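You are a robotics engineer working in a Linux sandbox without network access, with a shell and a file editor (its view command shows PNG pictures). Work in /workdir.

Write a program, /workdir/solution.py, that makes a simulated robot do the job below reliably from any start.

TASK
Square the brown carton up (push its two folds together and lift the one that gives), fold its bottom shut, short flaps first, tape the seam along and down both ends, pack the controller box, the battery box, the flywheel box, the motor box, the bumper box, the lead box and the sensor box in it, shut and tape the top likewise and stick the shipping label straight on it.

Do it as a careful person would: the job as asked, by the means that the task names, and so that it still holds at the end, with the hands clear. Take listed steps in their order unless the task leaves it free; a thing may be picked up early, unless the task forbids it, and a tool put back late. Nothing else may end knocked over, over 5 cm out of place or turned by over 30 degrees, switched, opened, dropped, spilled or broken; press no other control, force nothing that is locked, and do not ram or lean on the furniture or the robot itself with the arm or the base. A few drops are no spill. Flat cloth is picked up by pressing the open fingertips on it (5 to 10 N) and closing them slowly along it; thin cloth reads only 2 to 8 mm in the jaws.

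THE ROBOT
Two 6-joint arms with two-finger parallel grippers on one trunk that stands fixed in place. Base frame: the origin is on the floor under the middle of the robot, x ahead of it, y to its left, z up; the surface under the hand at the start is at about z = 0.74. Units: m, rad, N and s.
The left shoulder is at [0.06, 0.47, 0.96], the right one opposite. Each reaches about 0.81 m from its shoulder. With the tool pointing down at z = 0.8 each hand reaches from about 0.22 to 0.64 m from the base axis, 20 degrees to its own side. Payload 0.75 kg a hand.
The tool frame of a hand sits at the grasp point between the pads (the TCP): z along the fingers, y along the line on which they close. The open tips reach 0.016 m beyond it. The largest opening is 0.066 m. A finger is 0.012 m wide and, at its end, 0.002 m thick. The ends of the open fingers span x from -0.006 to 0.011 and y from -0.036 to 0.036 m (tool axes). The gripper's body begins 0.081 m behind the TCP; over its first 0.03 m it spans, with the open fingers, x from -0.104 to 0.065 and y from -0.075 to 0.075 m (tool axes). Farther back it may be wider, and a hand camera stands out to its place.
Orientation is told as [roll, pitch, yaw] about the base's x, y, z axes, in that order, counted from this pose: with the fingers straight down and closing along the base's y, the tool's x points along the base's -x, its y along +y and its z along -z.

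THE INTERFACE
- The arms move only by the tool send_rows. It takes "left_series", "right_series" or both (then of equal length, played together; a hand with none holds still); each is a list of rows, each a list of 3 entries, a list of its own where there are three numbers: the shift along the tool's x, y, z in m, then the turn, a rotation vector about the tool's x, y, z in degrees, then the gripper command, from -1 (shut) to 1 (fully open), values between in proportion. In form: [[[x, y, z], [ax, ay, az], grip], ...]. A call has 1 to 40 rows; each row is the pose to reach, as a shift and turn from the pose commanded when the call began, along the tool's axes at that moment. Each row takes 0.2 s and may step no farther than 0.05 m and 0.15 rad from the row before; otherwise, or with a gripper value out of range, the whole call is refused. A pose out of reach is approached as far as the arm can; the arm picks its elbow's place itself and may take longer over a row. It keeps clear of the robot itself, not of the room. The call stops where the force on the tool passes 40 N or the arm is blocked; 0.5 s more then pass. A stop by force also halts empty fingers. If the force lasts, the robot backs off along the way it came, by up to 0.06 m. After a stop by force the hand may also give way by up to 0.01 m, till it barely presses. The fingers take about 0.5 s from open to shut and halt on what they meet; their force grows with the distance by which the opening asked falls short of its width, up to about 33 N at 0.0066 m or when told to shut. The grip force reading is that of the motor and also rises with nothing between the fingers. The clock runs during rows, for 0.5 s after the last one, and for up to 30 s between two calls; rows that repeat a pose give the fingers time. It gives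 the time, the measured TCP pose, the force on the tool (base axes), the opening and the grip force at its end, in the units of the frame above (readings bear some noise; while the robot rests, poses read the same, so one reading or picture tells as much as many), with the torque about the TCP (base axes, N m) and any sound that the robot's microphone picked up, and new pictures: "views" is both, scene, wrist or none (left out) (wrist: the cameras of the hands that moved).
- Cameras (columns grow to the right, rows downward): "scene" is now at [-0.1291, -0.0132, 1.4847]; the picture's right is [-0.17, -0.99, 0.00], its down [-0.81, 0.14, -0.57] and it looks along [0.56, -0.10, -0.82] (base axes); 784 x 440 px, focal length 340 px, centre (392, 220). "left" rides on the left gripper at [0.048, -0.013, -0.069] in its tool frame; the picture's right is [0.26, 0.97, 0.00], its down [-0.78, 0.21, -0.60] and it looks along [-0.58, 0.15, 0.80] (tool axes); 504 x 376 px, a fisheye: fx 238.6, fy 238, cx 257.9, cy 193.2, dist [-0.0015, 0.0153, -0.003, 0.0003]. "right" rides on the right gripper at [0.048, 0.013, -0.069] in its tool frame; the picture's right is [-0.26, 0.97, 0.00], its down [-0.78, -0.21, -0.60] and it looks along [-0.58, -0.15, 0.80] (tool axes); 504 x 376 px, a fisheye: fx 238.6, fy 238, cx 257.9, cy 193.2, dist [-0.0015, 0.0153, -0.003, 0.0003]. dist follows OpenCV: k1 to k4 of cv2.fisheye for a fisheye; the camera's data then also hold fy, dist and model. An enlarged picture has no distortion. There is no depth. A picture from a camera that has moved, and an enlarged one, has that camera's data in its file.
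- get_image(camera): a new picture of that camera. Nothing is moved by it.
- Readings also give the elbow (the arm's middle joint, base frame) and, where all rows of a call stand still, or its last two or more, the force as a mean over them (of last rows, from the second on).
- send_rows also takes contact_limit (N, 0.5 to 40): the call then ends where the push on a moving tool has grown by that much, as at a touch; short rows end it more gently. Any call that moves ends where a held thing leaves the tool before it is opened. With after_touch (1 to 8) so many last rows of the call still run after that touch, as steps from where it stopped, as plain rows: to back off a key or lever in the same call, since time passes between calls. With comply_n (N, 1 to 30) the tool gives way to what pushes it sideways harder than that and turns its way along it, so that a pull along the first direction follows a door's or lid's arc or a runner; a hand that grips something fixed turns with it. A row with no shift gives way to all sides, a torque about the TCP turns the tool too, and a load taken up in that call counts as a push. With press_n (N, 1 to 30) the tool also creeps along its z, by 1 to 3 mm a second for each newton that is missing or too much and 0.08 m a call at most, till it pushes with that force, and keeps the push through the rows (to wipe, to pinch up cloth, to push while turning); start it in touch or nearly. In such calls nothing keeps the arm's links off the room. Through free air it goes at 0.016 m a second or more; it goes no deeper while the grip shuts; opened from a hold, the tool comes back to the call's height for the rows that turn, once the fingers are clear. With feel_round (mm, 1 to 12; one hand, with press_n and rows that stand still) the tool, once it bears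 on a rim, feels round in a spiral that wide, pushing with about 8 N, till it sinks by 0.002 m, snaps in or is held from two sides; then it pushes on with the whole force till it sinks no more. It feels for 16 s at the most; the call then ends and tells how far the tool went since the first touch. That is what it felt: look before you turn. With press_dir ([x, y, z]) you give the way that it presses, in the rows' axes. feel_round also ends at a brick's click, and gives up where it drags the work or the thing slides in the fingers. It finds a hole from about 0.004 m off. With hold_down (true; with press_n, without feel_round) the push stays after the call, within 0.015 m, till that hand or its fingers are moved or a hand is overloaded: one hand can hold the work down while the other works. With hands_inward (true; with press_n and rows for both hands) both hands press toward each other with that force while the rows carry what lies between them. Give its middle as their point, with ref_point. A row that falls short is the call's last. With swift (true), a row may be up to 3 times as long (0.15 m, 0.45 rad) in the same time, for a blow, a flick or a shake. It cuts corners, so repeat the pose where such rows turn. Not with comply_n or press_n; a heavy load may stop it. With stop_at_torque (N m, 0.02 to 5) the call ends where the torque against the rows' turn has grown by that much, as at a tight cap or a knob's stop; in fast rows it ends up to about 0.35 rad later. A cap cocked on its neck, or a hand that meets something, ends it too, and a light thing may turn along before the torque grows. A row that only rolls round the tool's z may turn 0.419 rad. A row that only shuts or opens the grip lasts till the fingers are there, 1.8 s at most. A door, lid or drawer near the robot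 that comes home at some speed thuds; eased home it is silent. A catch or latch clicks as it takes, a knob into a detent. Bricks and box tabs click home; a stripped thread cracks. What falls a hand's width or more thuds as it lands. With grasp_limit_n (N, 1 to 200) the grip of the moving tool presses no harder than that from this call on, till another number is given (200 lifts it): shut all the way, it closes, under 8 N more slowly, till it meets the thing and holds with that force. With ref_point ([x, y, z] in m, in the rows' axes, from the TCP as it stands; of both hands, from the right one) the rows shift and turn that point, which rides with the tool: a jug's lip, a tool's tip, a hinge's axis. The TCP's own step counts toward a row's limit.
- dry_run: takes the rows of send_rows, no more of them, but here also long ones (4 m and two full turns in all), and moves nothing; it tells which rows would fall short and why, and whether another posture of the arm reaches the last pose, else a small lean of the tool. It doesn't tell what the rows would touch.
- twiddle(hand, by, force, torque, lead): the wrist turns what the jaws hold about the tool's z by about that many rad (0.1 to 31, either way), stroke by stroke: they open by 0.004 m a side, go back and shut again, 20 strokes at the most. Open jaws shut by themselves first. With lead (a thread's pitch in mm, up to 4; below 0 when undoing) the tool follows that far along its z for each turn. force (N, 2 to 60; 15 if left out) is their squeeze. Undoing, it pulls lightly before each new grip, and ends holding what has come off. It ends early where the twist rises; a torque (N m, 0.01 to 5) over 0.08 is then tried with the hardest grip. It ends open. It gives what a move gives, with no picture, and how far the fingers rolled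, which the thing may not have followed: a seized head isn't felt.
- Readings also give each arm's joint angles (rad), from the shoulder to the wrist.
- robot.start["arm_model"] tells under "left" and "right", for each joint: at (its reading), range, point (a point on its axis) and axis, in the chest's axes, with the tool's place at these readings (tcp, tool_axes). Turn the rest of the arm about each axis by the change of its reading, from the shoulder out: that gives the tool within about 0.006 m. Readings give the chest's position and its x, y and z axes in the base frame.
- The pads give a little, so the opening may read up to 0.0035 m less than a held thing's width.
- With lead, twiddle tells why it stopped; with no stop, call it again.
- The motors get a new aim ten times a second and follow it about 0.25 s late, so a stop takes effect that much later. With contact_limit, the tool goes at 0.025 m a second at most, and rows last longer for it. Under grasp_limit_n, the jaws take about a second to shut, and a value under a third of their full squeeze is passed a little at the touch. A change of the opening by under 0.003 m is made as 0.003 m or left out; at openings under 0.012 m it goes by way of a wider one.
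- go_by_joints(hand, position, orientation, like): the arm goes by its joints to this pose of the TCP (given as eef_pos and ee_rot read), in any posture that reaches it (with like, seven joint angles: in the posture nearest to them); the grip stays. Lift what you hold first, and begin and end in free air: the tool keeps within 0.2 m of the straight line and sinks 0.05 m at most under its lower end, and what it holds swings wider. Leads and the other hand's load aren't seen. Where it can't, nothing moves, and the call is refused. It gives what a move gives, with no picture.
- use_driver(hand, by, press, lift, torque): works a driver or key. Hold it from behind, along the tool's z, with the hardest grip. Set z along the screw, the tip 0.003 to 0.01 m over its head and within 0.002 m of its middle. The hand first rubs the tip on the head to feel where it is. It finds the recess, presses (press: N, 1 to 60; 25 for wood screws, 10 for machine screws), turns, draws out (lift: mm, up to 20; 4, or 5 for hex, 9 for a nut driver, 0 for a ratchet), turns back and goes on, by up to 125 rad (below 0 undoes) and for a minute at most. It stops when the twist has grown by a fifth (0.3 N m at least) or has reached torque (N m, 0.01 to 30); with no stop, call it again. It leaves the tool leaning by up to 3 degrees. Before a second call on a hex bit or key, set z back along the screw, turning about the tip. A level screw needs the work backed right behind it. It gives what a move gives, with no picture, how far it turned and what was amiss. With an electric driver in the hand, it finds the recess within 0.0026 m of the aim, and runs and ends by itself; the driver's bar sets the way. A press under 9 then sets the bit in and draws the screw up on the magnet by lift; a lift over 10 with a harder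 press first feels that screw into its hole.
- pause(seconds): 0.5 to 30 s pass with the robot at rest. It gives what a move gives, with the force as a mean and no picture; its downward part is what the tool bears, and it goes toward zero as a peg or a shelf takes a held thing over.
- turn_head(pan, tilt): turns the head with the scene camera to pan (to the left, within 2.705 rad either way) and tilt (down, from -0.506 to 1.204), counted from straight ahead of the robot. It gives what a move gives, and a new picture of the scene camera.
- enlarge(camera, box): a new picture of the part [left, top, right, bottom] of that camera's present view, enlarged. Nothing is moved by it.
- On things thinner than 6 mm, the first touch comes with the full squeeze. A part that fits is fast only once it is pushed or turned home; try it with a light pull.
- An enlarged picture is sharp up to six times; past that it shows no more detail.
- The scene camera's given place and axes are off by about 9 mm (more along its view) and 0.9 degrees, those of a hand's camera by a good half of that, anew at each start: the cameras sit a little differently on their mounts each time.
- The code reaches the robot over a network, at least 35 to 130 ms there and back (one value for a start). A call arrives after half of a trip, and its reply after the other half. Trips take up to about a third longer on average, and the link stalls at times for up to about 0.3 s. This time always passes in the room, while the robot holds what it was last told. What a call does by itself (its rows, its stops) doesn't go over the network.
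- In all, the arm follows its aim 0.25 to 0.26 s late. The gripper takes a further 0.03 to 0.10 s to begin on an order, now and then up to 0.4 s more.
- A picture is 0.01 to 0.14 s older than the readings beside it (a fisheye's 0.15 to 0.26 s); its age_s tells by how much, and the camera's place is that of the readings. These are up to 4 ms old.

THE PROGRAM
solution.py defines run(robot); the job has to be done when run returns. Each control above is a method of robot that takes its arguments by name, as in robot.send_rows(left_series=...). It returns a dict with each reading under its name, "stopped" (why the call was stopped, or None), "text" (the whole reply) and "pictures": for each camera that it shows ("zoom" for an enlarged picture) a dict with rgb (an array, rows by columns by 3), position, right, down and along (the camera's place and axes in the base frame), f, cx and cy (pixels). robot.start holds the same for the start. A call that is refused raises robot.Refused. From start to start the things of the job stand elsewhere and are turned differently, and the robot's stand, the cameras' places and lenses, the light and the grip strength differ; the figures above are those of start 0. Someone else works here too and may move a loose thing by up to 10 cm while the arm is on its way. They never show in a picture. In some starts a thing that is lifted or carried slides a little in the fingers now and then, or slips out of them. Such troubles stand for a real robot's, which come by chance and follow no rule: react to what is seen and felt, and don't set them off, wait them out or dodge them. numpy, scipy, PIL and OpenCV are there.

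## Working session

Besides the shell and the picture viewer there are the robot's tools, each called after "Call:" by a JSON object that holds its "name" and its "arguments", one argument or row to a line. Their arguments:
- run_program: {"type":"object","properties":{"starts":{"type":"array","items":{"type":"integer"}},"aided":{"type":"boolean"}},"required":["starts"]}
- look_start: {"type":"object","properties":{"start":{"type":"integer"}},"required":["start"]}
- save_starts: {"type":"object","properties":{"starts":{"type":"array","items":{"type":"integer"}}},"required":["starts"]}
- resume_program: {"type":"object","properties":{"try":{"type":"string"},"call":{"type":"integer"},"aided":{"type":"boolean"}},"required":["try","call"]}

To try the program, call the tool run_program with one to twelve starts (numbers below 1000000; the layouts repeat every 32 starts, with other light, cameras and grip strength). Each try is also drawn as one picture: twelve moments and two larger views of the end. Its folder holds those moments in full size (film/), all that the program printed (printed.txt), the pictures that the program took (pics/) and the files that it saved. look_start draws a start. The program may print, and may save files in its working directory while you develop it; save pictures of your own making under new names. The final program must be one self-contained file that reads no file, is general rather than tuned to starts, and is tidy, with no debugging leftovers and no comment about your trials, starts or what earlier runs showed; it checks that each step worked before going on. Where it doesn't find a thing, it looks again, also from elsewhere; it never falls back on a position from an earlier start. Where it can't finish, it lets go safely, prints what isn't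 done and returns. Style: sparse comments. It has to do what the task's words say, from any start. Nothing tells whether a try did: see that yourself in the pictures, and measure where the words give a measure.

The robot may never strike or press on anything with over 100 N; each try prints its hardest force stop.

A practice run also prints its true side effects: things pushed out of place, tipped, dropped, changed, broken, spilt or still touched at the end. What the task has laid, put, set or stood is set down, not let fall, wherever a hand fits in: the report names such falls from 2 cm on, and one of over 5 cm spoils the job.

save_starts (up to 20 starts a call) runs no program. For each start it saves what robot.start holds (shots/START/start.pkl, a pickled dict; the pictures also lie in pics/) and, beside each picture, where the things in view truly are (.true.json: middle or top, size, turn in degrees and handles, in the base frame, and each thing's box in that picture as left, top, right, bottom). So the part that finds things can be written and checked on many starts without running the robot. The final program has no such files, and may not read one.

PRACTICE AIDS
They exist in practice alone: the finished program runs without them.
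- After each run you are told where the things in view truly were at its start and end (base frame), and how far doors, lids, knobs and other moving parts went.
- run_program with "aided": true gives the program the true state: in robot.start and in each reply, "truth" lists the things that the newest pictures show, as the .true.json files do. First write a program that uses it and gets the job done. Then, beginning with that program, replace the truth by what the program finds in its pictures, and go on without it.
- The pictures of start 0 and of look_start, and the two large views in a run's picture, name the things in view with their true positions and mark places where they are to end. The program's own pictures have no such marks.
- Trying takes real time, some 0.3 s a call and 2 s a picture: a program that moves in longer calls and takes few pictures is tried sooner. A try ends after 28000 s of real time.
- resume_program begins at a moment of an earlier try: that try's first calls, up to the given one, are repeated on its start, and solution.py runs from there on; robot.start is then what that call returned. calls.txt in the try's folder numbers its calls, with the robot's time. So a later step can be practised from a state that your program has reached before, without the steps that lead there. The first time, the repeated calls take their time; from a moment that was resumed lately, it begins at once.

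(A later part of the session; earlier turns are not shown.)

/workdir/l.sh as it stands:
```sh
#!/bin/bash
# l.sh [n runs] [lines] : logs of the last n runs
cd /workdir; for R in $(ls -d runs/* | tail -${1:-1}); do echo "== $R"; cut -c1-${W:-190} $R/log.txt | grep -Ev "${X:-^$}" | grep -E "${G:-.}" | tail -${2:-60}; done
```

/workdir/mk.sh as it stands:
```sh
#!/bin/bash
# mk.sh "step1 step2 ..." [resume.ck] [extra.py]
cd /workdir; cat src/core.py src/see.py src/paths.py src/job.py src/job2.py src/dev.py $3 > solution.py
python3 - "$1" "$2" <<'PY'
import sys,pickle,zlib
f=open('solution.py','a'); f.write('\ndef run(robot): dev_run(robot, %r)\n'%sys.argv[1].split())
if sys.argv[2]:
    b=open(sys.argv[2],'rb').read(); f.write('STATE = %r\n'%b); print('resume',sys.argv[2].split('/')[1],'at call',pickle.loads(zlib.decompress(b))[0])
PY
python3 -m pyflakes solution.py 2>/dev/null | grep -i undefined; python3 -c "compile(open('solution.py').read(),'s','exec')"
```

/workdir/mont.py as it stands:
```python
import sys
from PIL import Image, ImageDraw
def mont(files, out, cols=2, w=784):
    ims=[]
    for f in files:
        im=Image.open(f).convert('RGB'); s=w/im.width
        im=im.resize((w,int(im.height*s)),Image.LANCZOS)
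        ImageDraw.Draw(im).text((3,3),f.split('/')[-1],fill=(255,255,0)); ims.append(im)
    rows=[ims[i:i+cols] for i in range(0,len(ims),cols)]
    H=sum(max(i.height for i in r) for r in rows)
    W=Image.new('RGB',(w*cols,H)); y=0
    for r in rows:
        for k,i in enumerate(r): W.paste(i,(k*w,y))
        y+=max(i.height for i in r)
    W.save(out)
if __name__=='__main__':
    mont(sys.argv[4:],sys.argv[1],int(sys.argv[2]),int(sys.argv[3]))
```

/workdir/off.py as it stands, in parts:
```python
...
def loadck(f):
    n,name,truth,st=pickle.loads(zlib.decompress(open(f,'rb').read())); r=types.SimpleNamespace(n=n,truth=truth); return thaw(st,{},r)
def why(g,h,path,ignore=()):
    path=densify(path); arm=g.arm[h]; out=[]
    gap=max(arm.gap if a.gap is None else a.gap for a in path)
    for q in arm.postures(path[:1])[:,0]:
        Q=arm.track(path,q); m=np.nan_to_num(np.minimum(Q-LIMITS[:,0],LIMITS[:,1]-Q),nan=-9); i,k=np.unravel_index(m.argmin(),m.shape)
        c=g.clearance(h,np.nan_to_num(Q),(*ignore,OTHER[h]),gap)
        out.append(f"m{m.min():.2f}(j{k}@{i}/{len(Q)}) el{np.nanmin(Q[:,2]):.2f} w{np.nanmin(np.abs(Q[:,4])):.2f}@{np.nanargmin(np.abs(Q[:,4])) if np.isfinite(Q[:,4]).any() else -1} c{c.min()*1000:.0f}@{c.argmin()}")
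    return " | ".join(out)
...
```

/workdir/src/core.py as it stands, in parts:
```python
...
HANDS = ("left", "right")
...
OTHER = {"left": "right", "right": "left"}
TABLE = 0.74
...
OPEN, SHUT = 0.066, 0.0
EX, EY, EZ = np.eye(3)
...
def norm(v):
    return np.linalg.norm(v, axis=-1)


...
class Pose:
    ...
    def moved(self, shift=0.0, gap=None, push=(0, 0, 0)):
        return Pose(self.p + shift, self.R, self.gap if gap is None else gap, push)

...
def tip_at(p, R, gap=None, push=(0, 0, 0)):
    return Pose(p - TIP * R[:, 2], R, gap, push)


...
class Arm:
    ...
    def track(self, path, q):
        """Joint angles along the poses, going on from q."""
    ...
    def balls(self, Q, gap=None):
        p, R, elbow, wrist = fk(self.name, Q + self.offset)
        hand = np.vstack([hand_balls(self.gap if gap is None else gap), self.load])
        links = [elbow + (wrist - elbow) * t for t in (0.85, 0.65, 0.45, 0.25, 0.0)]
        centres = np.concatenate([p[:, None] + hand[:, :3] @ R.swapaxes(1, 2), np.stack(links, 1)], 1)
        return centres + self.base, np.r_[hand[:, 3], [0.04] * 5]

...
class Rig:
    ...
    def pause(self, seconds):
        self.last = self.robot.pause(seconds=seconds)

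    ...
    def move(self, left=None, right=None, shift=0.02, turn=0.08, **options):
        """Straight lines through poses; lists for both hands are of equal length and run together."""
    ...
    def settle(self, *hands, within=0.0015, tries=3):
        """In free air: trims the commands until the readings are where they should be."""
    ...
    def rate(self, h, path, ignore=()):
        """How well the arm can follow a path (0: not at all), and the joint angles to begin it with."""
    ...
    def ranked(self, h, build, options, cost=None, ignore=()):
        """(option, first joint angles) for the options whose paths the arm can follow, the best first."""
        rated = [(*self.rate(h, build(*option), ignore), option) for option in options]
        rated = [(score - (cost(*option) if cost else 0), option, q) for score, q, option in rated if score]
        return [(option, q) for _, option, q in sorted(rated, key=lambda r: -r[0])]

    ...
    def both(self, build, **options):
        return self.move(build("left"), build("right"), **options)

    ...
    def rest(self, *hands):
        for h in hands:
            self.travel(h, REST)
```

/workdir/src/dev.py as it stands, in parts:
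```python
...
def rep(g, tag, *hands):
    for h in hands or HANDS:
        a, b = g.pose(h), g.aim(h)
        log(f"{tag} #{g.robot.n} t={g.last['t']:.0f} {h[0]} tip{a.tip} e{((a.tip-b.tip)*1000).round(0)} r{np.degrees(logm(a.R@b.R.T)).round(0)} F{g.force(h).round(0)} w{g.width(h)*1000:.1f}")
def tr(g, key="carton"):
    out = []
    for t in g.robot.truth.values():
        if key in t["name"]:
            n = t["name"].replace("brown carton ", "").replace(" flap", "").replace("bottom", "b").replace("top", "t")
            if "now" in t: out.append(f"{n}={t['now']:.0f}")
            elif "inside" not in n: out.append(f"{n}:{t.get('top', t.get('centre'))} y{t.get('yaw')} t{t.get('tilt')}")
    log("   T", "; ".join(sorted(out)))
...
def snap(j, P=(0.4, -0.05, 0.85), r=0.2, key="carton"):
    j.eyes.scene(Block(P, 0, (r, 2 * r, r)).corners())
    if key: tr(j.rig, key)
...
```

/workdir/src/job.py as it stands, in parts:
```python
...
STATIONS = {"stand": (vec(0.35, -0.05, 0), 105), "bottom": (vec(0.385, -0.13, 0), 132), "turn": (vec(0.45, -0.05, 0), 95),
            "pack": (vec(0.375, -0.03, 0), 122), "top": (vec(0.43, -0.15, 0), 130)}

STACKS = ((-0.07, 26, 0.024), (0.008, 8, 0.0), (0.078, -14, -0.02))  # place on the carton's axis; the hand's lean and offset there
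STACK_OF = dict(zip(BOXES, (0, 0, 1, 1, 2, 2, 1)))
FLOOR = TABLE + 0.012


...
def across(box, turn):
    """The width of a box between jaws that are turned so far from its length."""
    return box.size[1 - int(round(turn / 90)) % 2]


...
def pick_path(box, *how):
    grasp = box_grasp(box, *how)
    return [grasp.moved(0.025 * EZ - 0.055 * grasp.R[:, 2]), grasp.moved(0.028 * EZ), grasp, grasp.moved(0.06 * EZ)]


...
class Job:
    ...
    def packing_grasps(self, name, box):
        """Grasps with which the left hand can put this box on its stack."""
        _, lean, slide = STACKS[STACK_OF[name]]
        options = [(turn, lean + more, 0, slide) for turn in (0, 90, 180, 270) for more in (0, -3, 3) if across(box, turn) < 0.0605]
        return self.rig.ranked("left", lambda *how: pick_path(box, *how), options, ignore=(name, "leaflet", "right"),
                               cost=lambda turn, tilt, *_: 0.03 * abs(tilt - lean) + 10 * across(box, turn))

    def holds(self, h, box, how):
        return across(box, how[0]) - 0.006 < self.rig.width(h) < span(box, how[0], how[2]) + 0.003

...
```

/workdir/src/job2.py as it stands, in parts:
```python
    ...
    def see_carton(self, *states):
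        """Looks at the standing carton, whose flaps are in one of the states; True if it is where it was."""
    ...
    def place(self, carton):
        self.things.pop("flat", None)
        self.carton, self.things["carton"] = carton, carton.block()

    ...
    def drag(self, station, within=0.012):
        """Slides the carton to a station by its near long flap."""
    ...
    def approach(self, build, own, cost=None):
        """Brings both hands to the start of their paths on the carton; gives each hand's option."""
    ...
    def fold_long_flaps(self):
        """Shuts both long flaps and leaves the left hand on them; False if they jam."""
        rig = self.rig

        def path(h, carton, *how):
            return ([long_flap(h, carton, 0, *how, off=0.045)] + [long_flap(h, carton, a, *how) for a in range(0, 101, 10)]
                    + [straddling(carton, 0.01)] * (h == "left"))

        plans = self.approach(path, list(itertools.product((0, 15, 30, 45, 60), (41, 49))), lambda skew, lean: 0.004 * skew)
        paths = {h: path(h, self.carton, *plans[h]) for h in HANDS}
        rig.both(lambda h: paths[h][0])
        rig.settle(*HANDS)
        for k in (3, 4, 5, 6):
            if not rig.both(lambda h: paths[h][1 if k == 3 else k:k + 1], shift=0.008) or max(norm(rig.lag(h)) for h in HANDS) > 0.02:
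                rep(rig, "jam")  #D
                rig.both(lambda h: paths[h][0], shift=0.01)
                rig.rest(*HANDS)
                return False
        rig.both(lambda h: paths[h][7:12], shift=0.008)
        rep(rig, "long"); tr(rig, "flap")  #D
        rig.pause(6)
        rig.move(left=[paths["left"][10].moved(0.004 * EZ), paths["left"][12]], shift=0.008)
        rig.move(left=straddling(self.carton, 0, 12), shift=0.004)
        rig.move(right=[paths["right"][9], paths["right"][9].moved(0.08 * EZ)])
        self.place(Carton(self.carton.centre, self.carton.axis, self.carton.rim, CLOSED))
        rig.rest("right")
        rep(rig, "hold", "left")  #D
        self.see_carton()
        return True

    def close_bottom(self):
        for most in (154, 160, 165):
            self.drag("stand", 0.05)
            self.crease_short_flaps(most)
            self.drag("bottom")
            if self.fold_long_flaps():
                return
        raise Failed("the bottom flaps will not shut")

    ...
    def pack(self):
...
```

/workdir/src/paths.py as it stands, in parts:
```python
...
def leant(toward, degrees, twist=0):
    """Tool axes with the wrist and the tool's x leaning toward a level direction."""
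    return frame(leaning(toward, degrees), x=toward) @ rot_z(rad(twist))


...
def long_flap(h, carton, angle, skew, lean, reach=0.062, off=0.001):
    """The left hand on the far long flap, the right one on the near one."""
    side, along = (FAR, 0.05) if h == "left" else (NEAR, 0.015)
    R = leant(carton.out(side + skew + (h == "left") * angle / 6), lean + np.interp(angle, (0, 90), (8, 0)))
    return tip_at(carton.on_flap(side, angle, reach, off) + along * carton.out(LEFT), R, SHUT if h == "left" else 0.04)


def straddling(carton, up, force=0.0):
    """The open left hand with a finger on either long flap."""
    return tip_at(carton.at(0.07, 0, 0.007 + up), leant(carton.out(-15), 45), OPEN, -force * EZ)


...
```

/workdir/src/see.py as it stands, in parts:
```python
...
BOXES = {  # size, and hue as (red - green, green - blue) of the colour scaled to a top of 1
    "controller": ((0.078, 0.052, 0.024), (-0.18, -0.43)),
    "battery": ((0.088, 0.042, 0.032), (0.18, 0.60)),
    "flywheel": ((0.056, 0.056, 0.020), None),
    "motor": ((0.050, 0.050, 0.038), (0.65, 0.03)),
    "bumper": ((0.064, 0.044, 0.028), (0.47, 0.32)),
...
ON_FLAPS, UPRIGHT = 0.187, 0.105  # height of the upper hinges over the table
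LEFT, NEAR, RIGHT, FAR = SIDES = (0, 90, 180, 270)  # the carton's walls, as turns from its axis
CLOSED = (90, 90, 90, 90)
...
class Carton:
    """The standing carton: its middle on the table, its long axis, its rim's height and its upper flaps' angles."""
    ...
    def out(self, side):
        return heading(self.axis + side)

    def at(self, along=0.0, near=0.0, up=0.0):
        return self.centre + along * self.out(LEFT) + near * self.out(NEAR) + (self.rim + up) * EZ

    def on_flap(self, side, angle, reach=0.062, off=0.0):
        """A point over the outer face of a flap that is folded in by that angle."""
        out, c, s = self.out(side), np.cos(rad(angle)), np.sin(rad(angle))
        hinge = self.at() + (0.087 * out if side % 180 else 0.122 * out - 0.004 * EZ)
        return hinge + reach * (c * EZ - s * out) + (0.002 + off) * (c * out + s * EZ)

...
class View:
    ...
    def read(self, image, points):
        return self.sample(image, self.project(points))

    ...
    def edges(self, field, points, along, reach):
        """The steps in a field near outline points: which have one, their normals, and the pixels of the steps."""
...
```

View /workdir/pics/m.png

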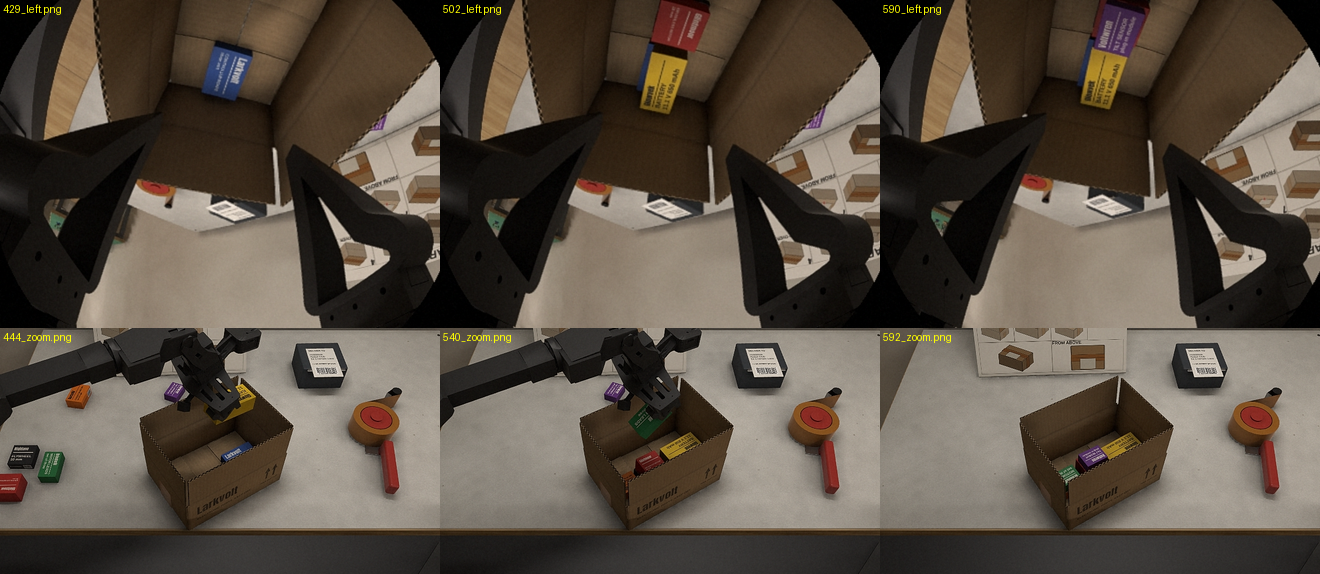

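```bash
cd /workdir && cat >> src/paths.py <<'E'


def wedging(carton):
    """The open right hand: one finger folds the right short flap, then both sink between the short flaps' edges."""
    R, t = leant(carton.out(NEAR), 15), carton.out(LEFT)
    fold = [carton.on_flap(RIGHT, angle, 0.066, 0.001) + OPEN / 2 * t for angle in range(0, 91, 10)]
    way = [carton.at(-0.125, 0, 0.11), carton.at(-0.115, 0, 0.064), *fold, carton.at(0, 0, -0.01), carton.at(0, 0, -0.028)]
    return [tip_at(p - 0.008 * carton.out(NEAR), R, OPEN) for p in way]


def pinning(carton, lean):
    """The left hand folds the left short flap, in step with the wedge, and keeps it down from near its crease."""
    R = leant(carton.out(LEFT), lean)
    way = [carton.on_flap(LEFT, 0, 0.06, 0.045), carton.on_flap(LEFT, 0, 0.055, 0.015)]
    way += [carton.on_flap(LEFT, angle, np.interp(angle, (0, 105), (0.055, 0.038)), 0.002) for angle in np.linspace(0, 105, 10)]
    return [tip_at(p, R, SHUT) for p in way + way[-1:] * 2]


def round_corner(carton, *how):
    """The left hand's way from the left short flap to the far long one."""
    R = leant(carton.out(-20), 48)
    return [tip_at(carton.at(0.15, 0, 0.06), R, SHUT), tip_at(carton.at(0.16, -0.125, 0.07), R, SHUT), long_flap("left", carton, 0, *how, off=0.035)]
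E
cat > /tmp/a.py <<'E'
exec(open('/workdir/off.py').read())
j=loadck('runs/076_start0/pack.ck'); g=j.rig; c=Carton(*STATIONS['top'],UPRIGHT)
def Qs(h,P):
    s,q=g.rate(h,P,('carton',OTHER[h],*BOXES)); 
    if not s: return 0,why(g,h,P,('carton',*BOXES))
    return round(s,2),g.arm[h].track(P,q)
def mutual(QL,QR,gl=0,gr=.066):
    a,ra=g.arm['left'].balls(QL,gl); b,rb=g.arm['right'].balls(QR,gr)
    d=norm(a[:,:,None]-b[:,None])-ra[:,None]-rb; i=np.unravel_index(d.argmin(),d.shape); return f"{d.min()*1000:.0f}@{[int(k) for k in i]}"
s,QR=Qs('right',wedging(c)); print('wedge',s,QR[-1])
for lean in (42,48,54):
    s,QL=Qs('left',pinning(c,lean)); print(lean,s,mutual(QL,QR) if s else QL)
for skew in (0,15,30,45,60):
  for lean in (41,49):
    P=pinning(c,48)[-1:]+round_corner(c,skew,lean)+[long_flap('left',c,a,skew,lean) for a in range(0,101,10)]+[straddling(c,.01)]
    s,QL=Qs('left',P)
    P=wedging(c)[-1:]+[long_flap('right',c,a,skew,lean,off=o) for a,o in [(0,.04)]+[(a,.001) for a in range(0,101,10)]]
    s2,Q2=Qs('right',P)
    print(skew,lean,s,mutual(QL[1:11],QR[[-1]*10]) if s else QL,'R',s2,Q2 if not s2 else '')
E
python3 /tmp/a.py
```

```text
wedge 1.89 [0.71  0.483 1.703 0.007 0.705 0.063]
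42 1.86 11@[12, 13, 12]
48 1.77 20@[12, 13, 12]
54 1.75 31@[12, 13, 12]
0 41 0 m-9.00(j1@16/38) el0.64 w0.13@2 c90@0 | m-9.00(j1@16/38) el0.64 w0.09@2 c90@0 R 0 m0.41(j5@8/19) el1.70 w0.05@16 c90@6 | m-0.09(j3@0/19) el1.70 w0.03@16 c90@6
0 49 0 m-9.00(j1@16/38) el0.65 w0.13@2 c90@0 | m-9.00(j1@16/38) el0.65 w0.09@2 c90@0 R 0 m0.40(j2@6/19) el1.70 w0.04@4 c74@6 | m-0.92(j3@4/19) el1.70 w0.06@4 c74@6
15 41 0 m-9.00(j1@15/35) el0.83 w0.13@2 c90@0 | m-9.00(j1@15/35) el0.83 w0.09@2 c90@0 R 1.77 
15 49 0 m-9.00(j1@15/35) el0.87 w0.13@2 c90@0 | m-9.00(j1@15/35) el0.87 w0.09@2 c90@0 R 0 m0.42(j2@6/19) el1.70 w0.19@4 c79@6 | m-2.65(j5@18/19) el1.70 w0.16@4 c79@6
30 41 0 m-9.00(j1@14/31) el0.94 w0.13@2 c90@0 | m-9.00(j1@14/31) el0.94 w0.09@2 c90@0 R 1.87 
30 49 1.51 23@[9, 1, 7] R 1.84 
45 41 1.66 22@[9, 1, 7] R 1.89 
45 49 1.66 22@[9, 1, 7] R 1.89 
60 41 1.66 21@[9, 1, 7] R 1.89 
60 49 1.66 21@[9, 1, 7] R 1.89 
```

```bash
cd /workdir && python3 - <<'E'
s=open('src/paths.py').read()
s=s.replace('''def pinning(carton, lean):''','''def pinning(carton):''').replace("R = leant(carton.out(LEFT), lean)\n    way","R = leant(carton.out(LEFT), 44)\n    way")
i=s.index('def round_corner')
s=s[:i]+'''def changing_flaps(h, carton, *how):
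    """A hand's way from the short flaps to its long flap, and the folding of that."""
    start = long_flap(h, carton, 0, *how, off=0.04)
    if h == "left":
        R = leant(carton.out(-20), 41)
        way = [tip_at(carton.at(0.145, 0, 0.065), R, SHUT), tip_at(carton.at(0.16, -0.125, 0.07), R, SHUT)]
    else:
        wedge = wedging(carton)[-1]
        way = [wedge.moved(-0.14 * wedge.R[:, 2]), start.moved(0.055 * EZ)]
    return way + [start] + [long_flap(h, carton, angle, *how) for angle in range(0, 101, 10)]
'''
open('src/paths.py','w').write(s)
s=open('src/job2.py').read()
old=s[s.index("        rig.both(lambda h: paths[h][7:12], shift=0.008)"):s.index("    def close_bottom")]
s=s.replace(old,'''        rig.both(lambda h: paths[h][7:12], shift=0.008)
        return self.hold_shut(paths["left"][10], paths["right"][9])

    def hold_shut(self, left, right):
        """The left hand takes over both long flaps, and the right one leaves."""
        rig = self.rig
        rep(rig, "long"); tr(rig, "flap")  #D
        rig.pause(6)
        rig.move(left=[left.moved(0.004 * EZ), straddling(self.carton, 0.01)], shift=0.008)
        rig.move(left=straddling(self.carton, 0, 12), shift=0.004)
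        rig.move(right=[right, right.moved(0.08 * EZ)])
        self.place(Carton(self.carton.centre, self.carton.axis, self.carton.rim, CLOSED))
        rig.rest("right")
        rep(rig, "hold", "left")  #D
        self.see_carton()
        return True

''')
s+='''
    def fold_top(self):
        """With the boxes under them the short flaps cannot be creased flat, so the right hand wedges both down."""
        rig = self.rig

        def first(h, carton):
            return pinning(carton) if h == "left" else wedging(carton)

        def path(h, carton, *how):
            return first(h, carton) + changing_flaps(h, carton, *how) + [straddling(carton, 0.01)] * (h == "left")

        plans = self.approach(path, list(itertools.product((15, 30, 45, 60), (41, 49))), lambda skew, lean: 0.004 * skew)
        short, long = ({h: build(h, self.carton, *plans[h][:n]) for h in HANDS} for build, n in ((first, 0), (changing_flaps, 2)))
        rig.both(lambda h: short[h][0])
        rig.settle(*HANDS)
        rig.both(lambda h: short[h][1:-2], shift=0.008)
        rep(rig, "short"); snap(self, self.carton.at(), 0.2, "top flap")  #D
        rig.move(right=short["right"][-2:], shift=0.004)
        rep(rig, "wedge"); snap(self, self.carton.at(), 0.2, "top flap")  #D
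        rig.move(left=long["left"][:3], shift=0.012)
        rig.move(left=long["left"][3:9], shift=0.008)
        rep(rig, "far"); snap(self, self.carton.at(), 0.2, "top flap")  #D
        rig.move(right=long["right"][:3], shift=0.012)
        rig.move(left=long["left"][9:13], shift=0.008)
        rep(rig, "far90"); snap(self, self.carton.at(), 0.2, "top flap")  #D
        rig.move(right=long["right"][3:13], shift=0.008)
        rig.both(lambda h: long[h][13])
        return self.hold_shut(long["left"][12], long["right"][11])

    def close_top(self):
        self.drag("top")
        self.fold_top()
'''
open('src/job2.py','w').write(s)
s=open('src/job.py').read()
s=s.replace('''STACKS = ((-0.07, 26, 0.024), (0.008, 8, 0.0), (0.078, -14, -0.02))  # place on the carton's axis; the hand's lean and offset there
STACK_OF = dict(zip(BOXES, (0, 0, 1, 1, 2, 2, 1)))
FLOOR = TABLE + 0.012
''','''STACKS = ((-0.07, 26, 0.024), (0.007, 8, 0.0), (0.078, -14, -0.02))  # place on the carton's axis; the hand's lean and offset there
STACK_OF = dict(zip(BOXES, (0, 0, 1, 1, 2, 2, 1)))
FLOOR = TABLE + 0.006
''')
s=s.replace('''for more in (0, -3, 3) if across(box, turn) < 0.0605]''','''for more in (0, -3, 3)
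                   if across(box, 0) <= across(box, turn + 90 * (max(box.size) > 0.0605)) == box.size[:2].max()]''')
open('src/job.py','w').write(s)
E
python3 - <<'E'
s=open('/workdir/src/job.py').read()
a=s.index("        options = [(turn, lean + more"); b=s.index("    def holds(")
s=s[:a]+'''        width = max(k for k in box.size[:2] if k < 0.0605)
        options = [(turn, lean + more, 0, slide) for turn in (0, 90, 180, 270) for more in (0, -3, 3) if across(box, turn) == width]
        return self.rig.ranked("left", lambda *how: pick_path(box, *how), options, ignore=(name, "leaflet", "right"),
                               cost=lambda turn, tilt, *_: 0.03 * abs(tilt - lean))

'''+s[b:]
open('/workdir/src/job.py','w').write(s)
E
./mk.sh "turn_over pack close_top" runs/074_start0/turn_over.ck
```

```text
resume 074_start0 at call 353
```

Call:
{"name": "resume_program", "arguments": {
  "try": "074_start0",
  "call": 353,
  "aided": true
}}

```text
start 0: the program ran to its end; ended at 1246 s after 224 calls; force stops 0; side effects: sp carton front top is still touched; picture: runs/077_start0/film.png
truly, at the start (base frame, m): controller box middle [0.504, 0.351, 0.752], turned -90.0 degrees; brown carton inside top [0.357, -0.026, 0.828], turned -94.0 degrees; battery box middle [0.346, 0.275, 0.756], turned 169.0 degrees; flywheel box middle [0.573, -0.086, 0.75], turned 89.0 degrees; motor box middle [0.469, 0.225, 0.759], turned -131.0 degrees; bumper box middle [0.613, 0.326, 0.754], turned -10.0 degrees; lead box middle [0.589, -0.2, 0.753], turned 131.0 degrees; sensor box middle [0.63, 0.07, 0.751], turned 156.0 degrees; shipping label middle [0.682, -0.331, 0.815], turned -88.0 degrees; brown carton front bottom flap middle [0.308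, -0.022, 0.742], turned to 0.0 degrees (shut 90.0, open 0.0); brown carton back bottom flap middle [0.295, -0.191, 0.752], turned to 0.0 degrees (shut 90.0, open 0.0); brown carton left bottom flap middle [0.315, 0.013, 0.749], turned to 0.0 degrees (shut 90.0, open 0.0); brown carton back wall middle [0.388, -0.199, 0.752], turned to 178.0 degrees (shut 90.0, open 0.0); brown carton left wall middle [0.404, 0.006, 0.749], turned to 2.0 degrees (shut 90.0, open 0.0); brown carton left top flap middle [0.494, -0.001, 0.749], turned to 0.0 degrees (shut 90.0, open 0.0); brown carton front top flap middle [0.495, -0.037, 0.742], turned to 0.0 degrees (shut 90.0, open 0.0)
truly, at the end (base frame, m): brown carton middle [0.516, -0.022, 0.805], turned -29.0 degrees; controller box middle [0.539, -0.134, 0.765], turned -27.0 degrees; brown carton inside top [0.476, -0.094, 0.754], turned -29.0 degrees; battery box middle [0.542, -0.135, 0.793], turned 153.0 degrees; flywheel box middle [0.473, -0.093, 0.76], turned -27.0 degrees; motor box middle [0.47, -0.094, 0.789], turned -27.0 degrees; bumper box middle [0.404, -0.056, 0.768], turned 151.0 degrees; lead box middle [0.407, -0.057, 0.795], turned 150.0 degrees; sensor box middle [0.469, -0.097, 0.819], turned -117.0 degrees; shipping label middle [0.682, -0.331, 0.815], turned -88.0 degrees; brown carton front top flap middle [0.509, -0.036, 0.897], turned to 12.2 degrees (shut 90.0, open 0.0); brown carton left top flap middle [0.407, -0.063, 0.847], turned to 87.8 degrees (shut 90.0, open 0.0); brown carton front bottom flap middle [0.498, -0.056, 0.752], turned to 90.0 degrees (shut 90.0, open 0.0); brown carton right top flap middle [0.546, -0.144, 0.86], turned to 69.5 degrees (shut 90.0, open 0.0); brown carton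 left wall middle [0.371, -0.04, 0.799], turned to 87.9 degrees (shut 90.0, open 0.0); brown carton left bottom flap middle [0.411, -0.056, 0.752], turned to 89.7 degrees (shut 90.0, open 0.0)
truly, parts that move: brown carton front bottom flap turns from 90 (shut) to 0 (open) degrees: 0 at the start, 0 to 90.1 on the way, 90 at the end; brown carton back bottom flap turns from 90 (shut) to 0 (open) degrees: 0 at the start, 0 to 90.1 on the way, 90 at the end; brown carton left bottom flap turns from 90 (shut) to 0 (open) degrees: 0 at the start, 0 to 89.9 on the way, 89.7 at the end; brown carton back wall turns from 90 (shut) to 0 (open) degrees: 178 at the start, 92 to 178 on the way, 92.1 at the end; brown carton left wall turns from 90 (shut) to 0 (open) degrees: 2 at the start, 2 to 88 on the way, 87.9 at the end; brown carton left top flap turns from 90 (shut) to 0 (open) degrees: 0 at the start, 0 to 97.7 on the way, 87.8 at the end; brown carton front top flap turns from 90 (shut) to 0 (open) degrees: 0 at the start, -0.6 to 27.6 on the way, 12.2 at the end; brown carton right top flap turns from 90 (shut) to 0 (open) degrees: -0.3 at the start, -0.3 to 104.8 on the way, 69.5 at the end
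```

```bash
cd /workdir && W=170 X="^over|near| in |put|grasp|^pack" ./l.sh 1 34; python3 mont.py pics/m.png 3 440 $(ls runs/077_start0/pics/*zoom.png | tail -6)
```

```text
== runs/077_start0
down #491 t=1085 l tip[0.339 0.02  0.785] e[ 0. -2.  6.] r[-1. -0. -0.] F[-1.  2.  8.] w38.9
   see lead none 0.0 in
shift sensor left (0, 45, 0) [0.325 0.435 0.751] 180
   carton [ 0.372 -0.03 ] 123 (0, 0, 0, 0) share 0.85 err [ 7. -2.] 1 tilt None bb90 bw92 fb90 lb90 lw88 rb90 rw88
down #531 t=1142 l tip[ 0.37  -0.026  0.814] e[ 1. -1.  6.] r[-0.  0.  0.] F[0. 0. 2.] w49.8
   carton [ 0.37  -0.029] 123 (0, 0, 0, 0) share 0.88 err [ 5. -1.] 1 tilt None bb90 bw92 fb90 lb90 lw88 rb90 rw88
CK pack #536 t=1153
   carton [ 0.37 -0.03] 123 (0, 0, 0, 0) share 0.90 err [ 5. -2.] 1 tilt None bb90 bw92 fb90 lb90 lw88 rb90 rw88
   carton [ 0.372 -0.03 ] 124 (0, 0, 0, 0) share 0.85 err [ 7. -2.] 2 tilt None bb90 bw92 fb90 lb90 lw88 rb90 rw88
drag (0, 0, 1)
pinch #544 t=1166 r tip[ 0.299 -0.081  0.893] e[ 2. -4. -2.] r[-0. -0. -0.] F[1. 2. 3.] w2.5
   carton [ 0.424 -0.146] 131 (0, 0, 0, 0) share 0.91 err [7. 1.] 0 tilt None bb90 bw92 fb90 lb90 lw88 rb90 rw88
   carton [ 0.424 -0.146] 131 (0, 0, 0, 0) share 0.91 err [7. 1.] 0 tilt None bb90 bw92 fb90 lb90 lw88 rb90 rw88
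agree 1.68 {'left': (45, 41), 'right': (15, 49)}
   carton [ 0.423 -0.146] 131 (0, 0, 0, 0) share 0.86 err [6. 1.] 0 tilt None bb90 bw92 fb90 lb90 lw88 rb90 rw88
short #559 t=1201 l tip[ 0.372 -0.082  0.846] e[ 4. -0. 11.] r[-1. -1.  0.] F[ 1. -0.  7.] w0.0
short #559 t=1201 r tip[ 0.448 -0.159  0.851] e[ 3. -1.  7.] r[ 0. -1. -0.] F[ 0. -0.  5.] w65.9
   T back t=0; front t=-1; left t=96; right t=83
wedge #561 t=1204 l tip[ 0.372 -0.082  0.845] e[ 4. -0. 10.] r[-1. -1.  0.] F[ 1. -0.  6.] w0.0
wedge #561 t=1204 r tip[ 0.433 -0.142  0.823] e[ 4. -1.  6.] r[ 0. -1. -0.] F[2. 0. 4.] w65.9
   T back t=0; front t=-1; left t=98; right t=104
far #564 t=1214 l tip[ 0.44  -0.068  0.895] e[18. 13.  8.] r[ 0. -1.  2.] F[6. 3. 4.] w0.0
far #564 t=1214 r tip[ 0.432 -0.142  0.821] e[ 3. -1.  4.] r[ 0. -1. -0.] F[-0. -2.  5.] w65.5
   T back t=0; front t=28; left t=97; right t=105
far90 #567 t=1222 l tip[ 0.425 -0.081  0.857] e[15. 10.  9.] r[-0. -0.  2.] F[2. 9. 9.] w0.0
far90 #567 t=1222 r tip[ 0.318 -0.222  0.908] e[ 2. -3.  1.] r[ 0. -0. -1.] F[-3. -4.  1.] w39.8
   T back t=1; front t=11; left t=87; right t=71
long #570 t=1227 l tip[ 0.509 -0.02   0.857] e[99. 71. 20.] r[-1. -1. 11.] F[ 9. 12. 10.] w0.0
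long #570 t=1227 r tip[ 0.394 -0.16   0.842] e[-1. -9.  5.] r[-1. -1. -0.] F[-14. -23.   7.] w39.5
   T back b=90; back t=1; front b=90; front t=11; left b=90; left t=87; right b=90; right t=71
hold #576 t=1246 l tip[0.518 0.013 0.876] e[-0.  0.  1.] r[-0.  0.  0.] F[ 1.  1. -0.] w65.9
   carton [ 0.489 -0.094] 151 (90, 90, 90, 90) share 0.64 err [13. -0.] 0 tilt None bb90 bw92 fb90 ft12 lb90 lt88 lw88 rb90 rt70 rw88
CK close_top #577 t=1246
DONE
```

View /workdir/pics/m.png

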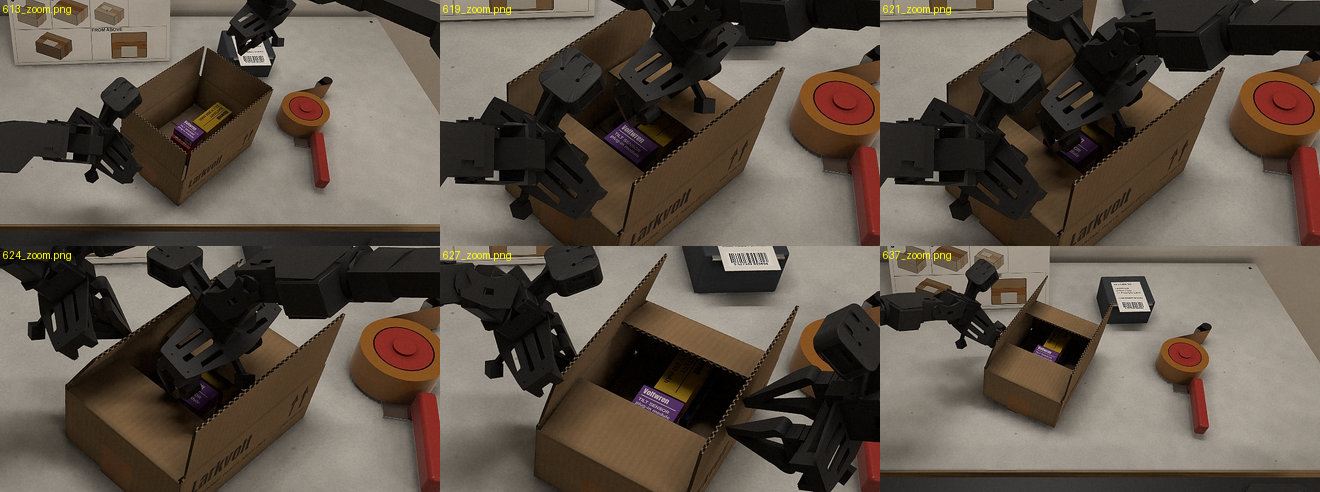

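```bash
cd /workdir && ls && wc -l src/*.py && cat mk.sh l.sh && cat off.py
```

```text
exp
fake.py
l.sh
mk.sh
mont.py
off.py
old
pics
plan1.py
runs
shots
show.sh
solution.py
src
start0
tools.py
   126 src/base0.py
   529 src/core.py
   119 src/dev.py
   276 src/job.py
   427 src/job2.py
   182 src/paths.py
   404 src/see.py
  2063 total
#!/bin/bash
# mk.sh "step1 step2 ..." [resume.ck] [extra.py]
cd /workdir; cat src/core.py src/see.py src/paths.py src/job.py src/job2.py src/dev.py $3 > solution.py
python3 - "$1" "$2" <<'PY'
import sys,pickle,zlib
f=open('solution.py','a'); f.write('\ndef run(robot): dev_run(robot, %r)\n'%sys.argv[1].split())
if sys.argv[2]:
    b=open(sys.argv[2],'rb').read(); f.write('STATE = %r\n'%b); print('resume',sys.argv[2].split('/')[1],'at call',pickle.loads(zlib.decompress(b))[0])
PY
python3 -m pyflakes solution.py 2>/dev/null | grep -i undefined; python3 -c "compile(open('solution.py').read(),'s','exec')"
#!/bin/bash
# l.sh [n runs] [lines] : logs of the last n runs
cd /workdir; for R in $(ls -d runs/* | tail -${1:-1}); do echo "== $R"; cut -c1-${W:-190} $R/log.txt | grep -Ev "${X:-^$}" | grep -E "${G:-.}" | tail -${2:-60}; done
exec(open('/workdir/plan1.py').read().split("if __name__")[0])
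import zlib
log=print
def loadck(f):
    n,name,truth,st=pickle.loads(zlib.decompress(open(f,'rb').read())); r=types.SimpleNamespace(n=n,truth=truth); return thaw(st,{},r)
def why(g,h,path,ignore=()):
    path=densify(path); arm=g.arm[h]; out=[]
    gap=max(arm.gap if a.gap is None else a.gap for a in path)
    for q in arm.postures(path[:1])[:,0]:
        Q=arm.track(path,q); m=np.nan_to_num(np.minimum(Q-LIMITS[:,0],LIMITS[:,1]-Q),nan=-9); i,k=np.unravel_index(m.argmin(),m.shape)
        c=g.clearance(h,np.nan_to_num(Q),(*ignore,OTHER[h]),gap)
        out.append(f"m{m.min():.2f}(j{k}@{i}/{len(Q)}) el{np.nanmin(Q[:,2]):.2f} w{np.nanmin(np.abs(Q[:,4])):.2f}@{np.nanargmin(np.abs(Q[:,4])) if np.isfinite(Q[:,4]).any() else -1} c{c.min()*1000:.0f}@{c.argmin()}")
    return " | ".join(out)
def sview(j,f):
    p=load(f); return View(p,*Eyes.scene_camera(p,j.eyes.error),j.eyes.white['scene'])
def overlay(v,field,pieces,reach=.004):
    im=np.clip(v.picture['rgb']*1.4,0,255).astype(np.uint8).copy(); P,A=v.outline(pieces,.006); good,n,t=v.edges(field,P,A,reach*v.scale(P[0]))
    for p,g in zip(v.project(P),good): cv2.circle(im,(int(p[0]),int(p[1])),1,(0,255,0) if g else (255,0,255),-1)
    return im
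def grey(f): return np.dstack([np.where(np.isnan(f),0,f*255),np.nan_to_num(f)*255,np.where(np.isnan(f),160,f*255)]).astype(np.uint8)
```

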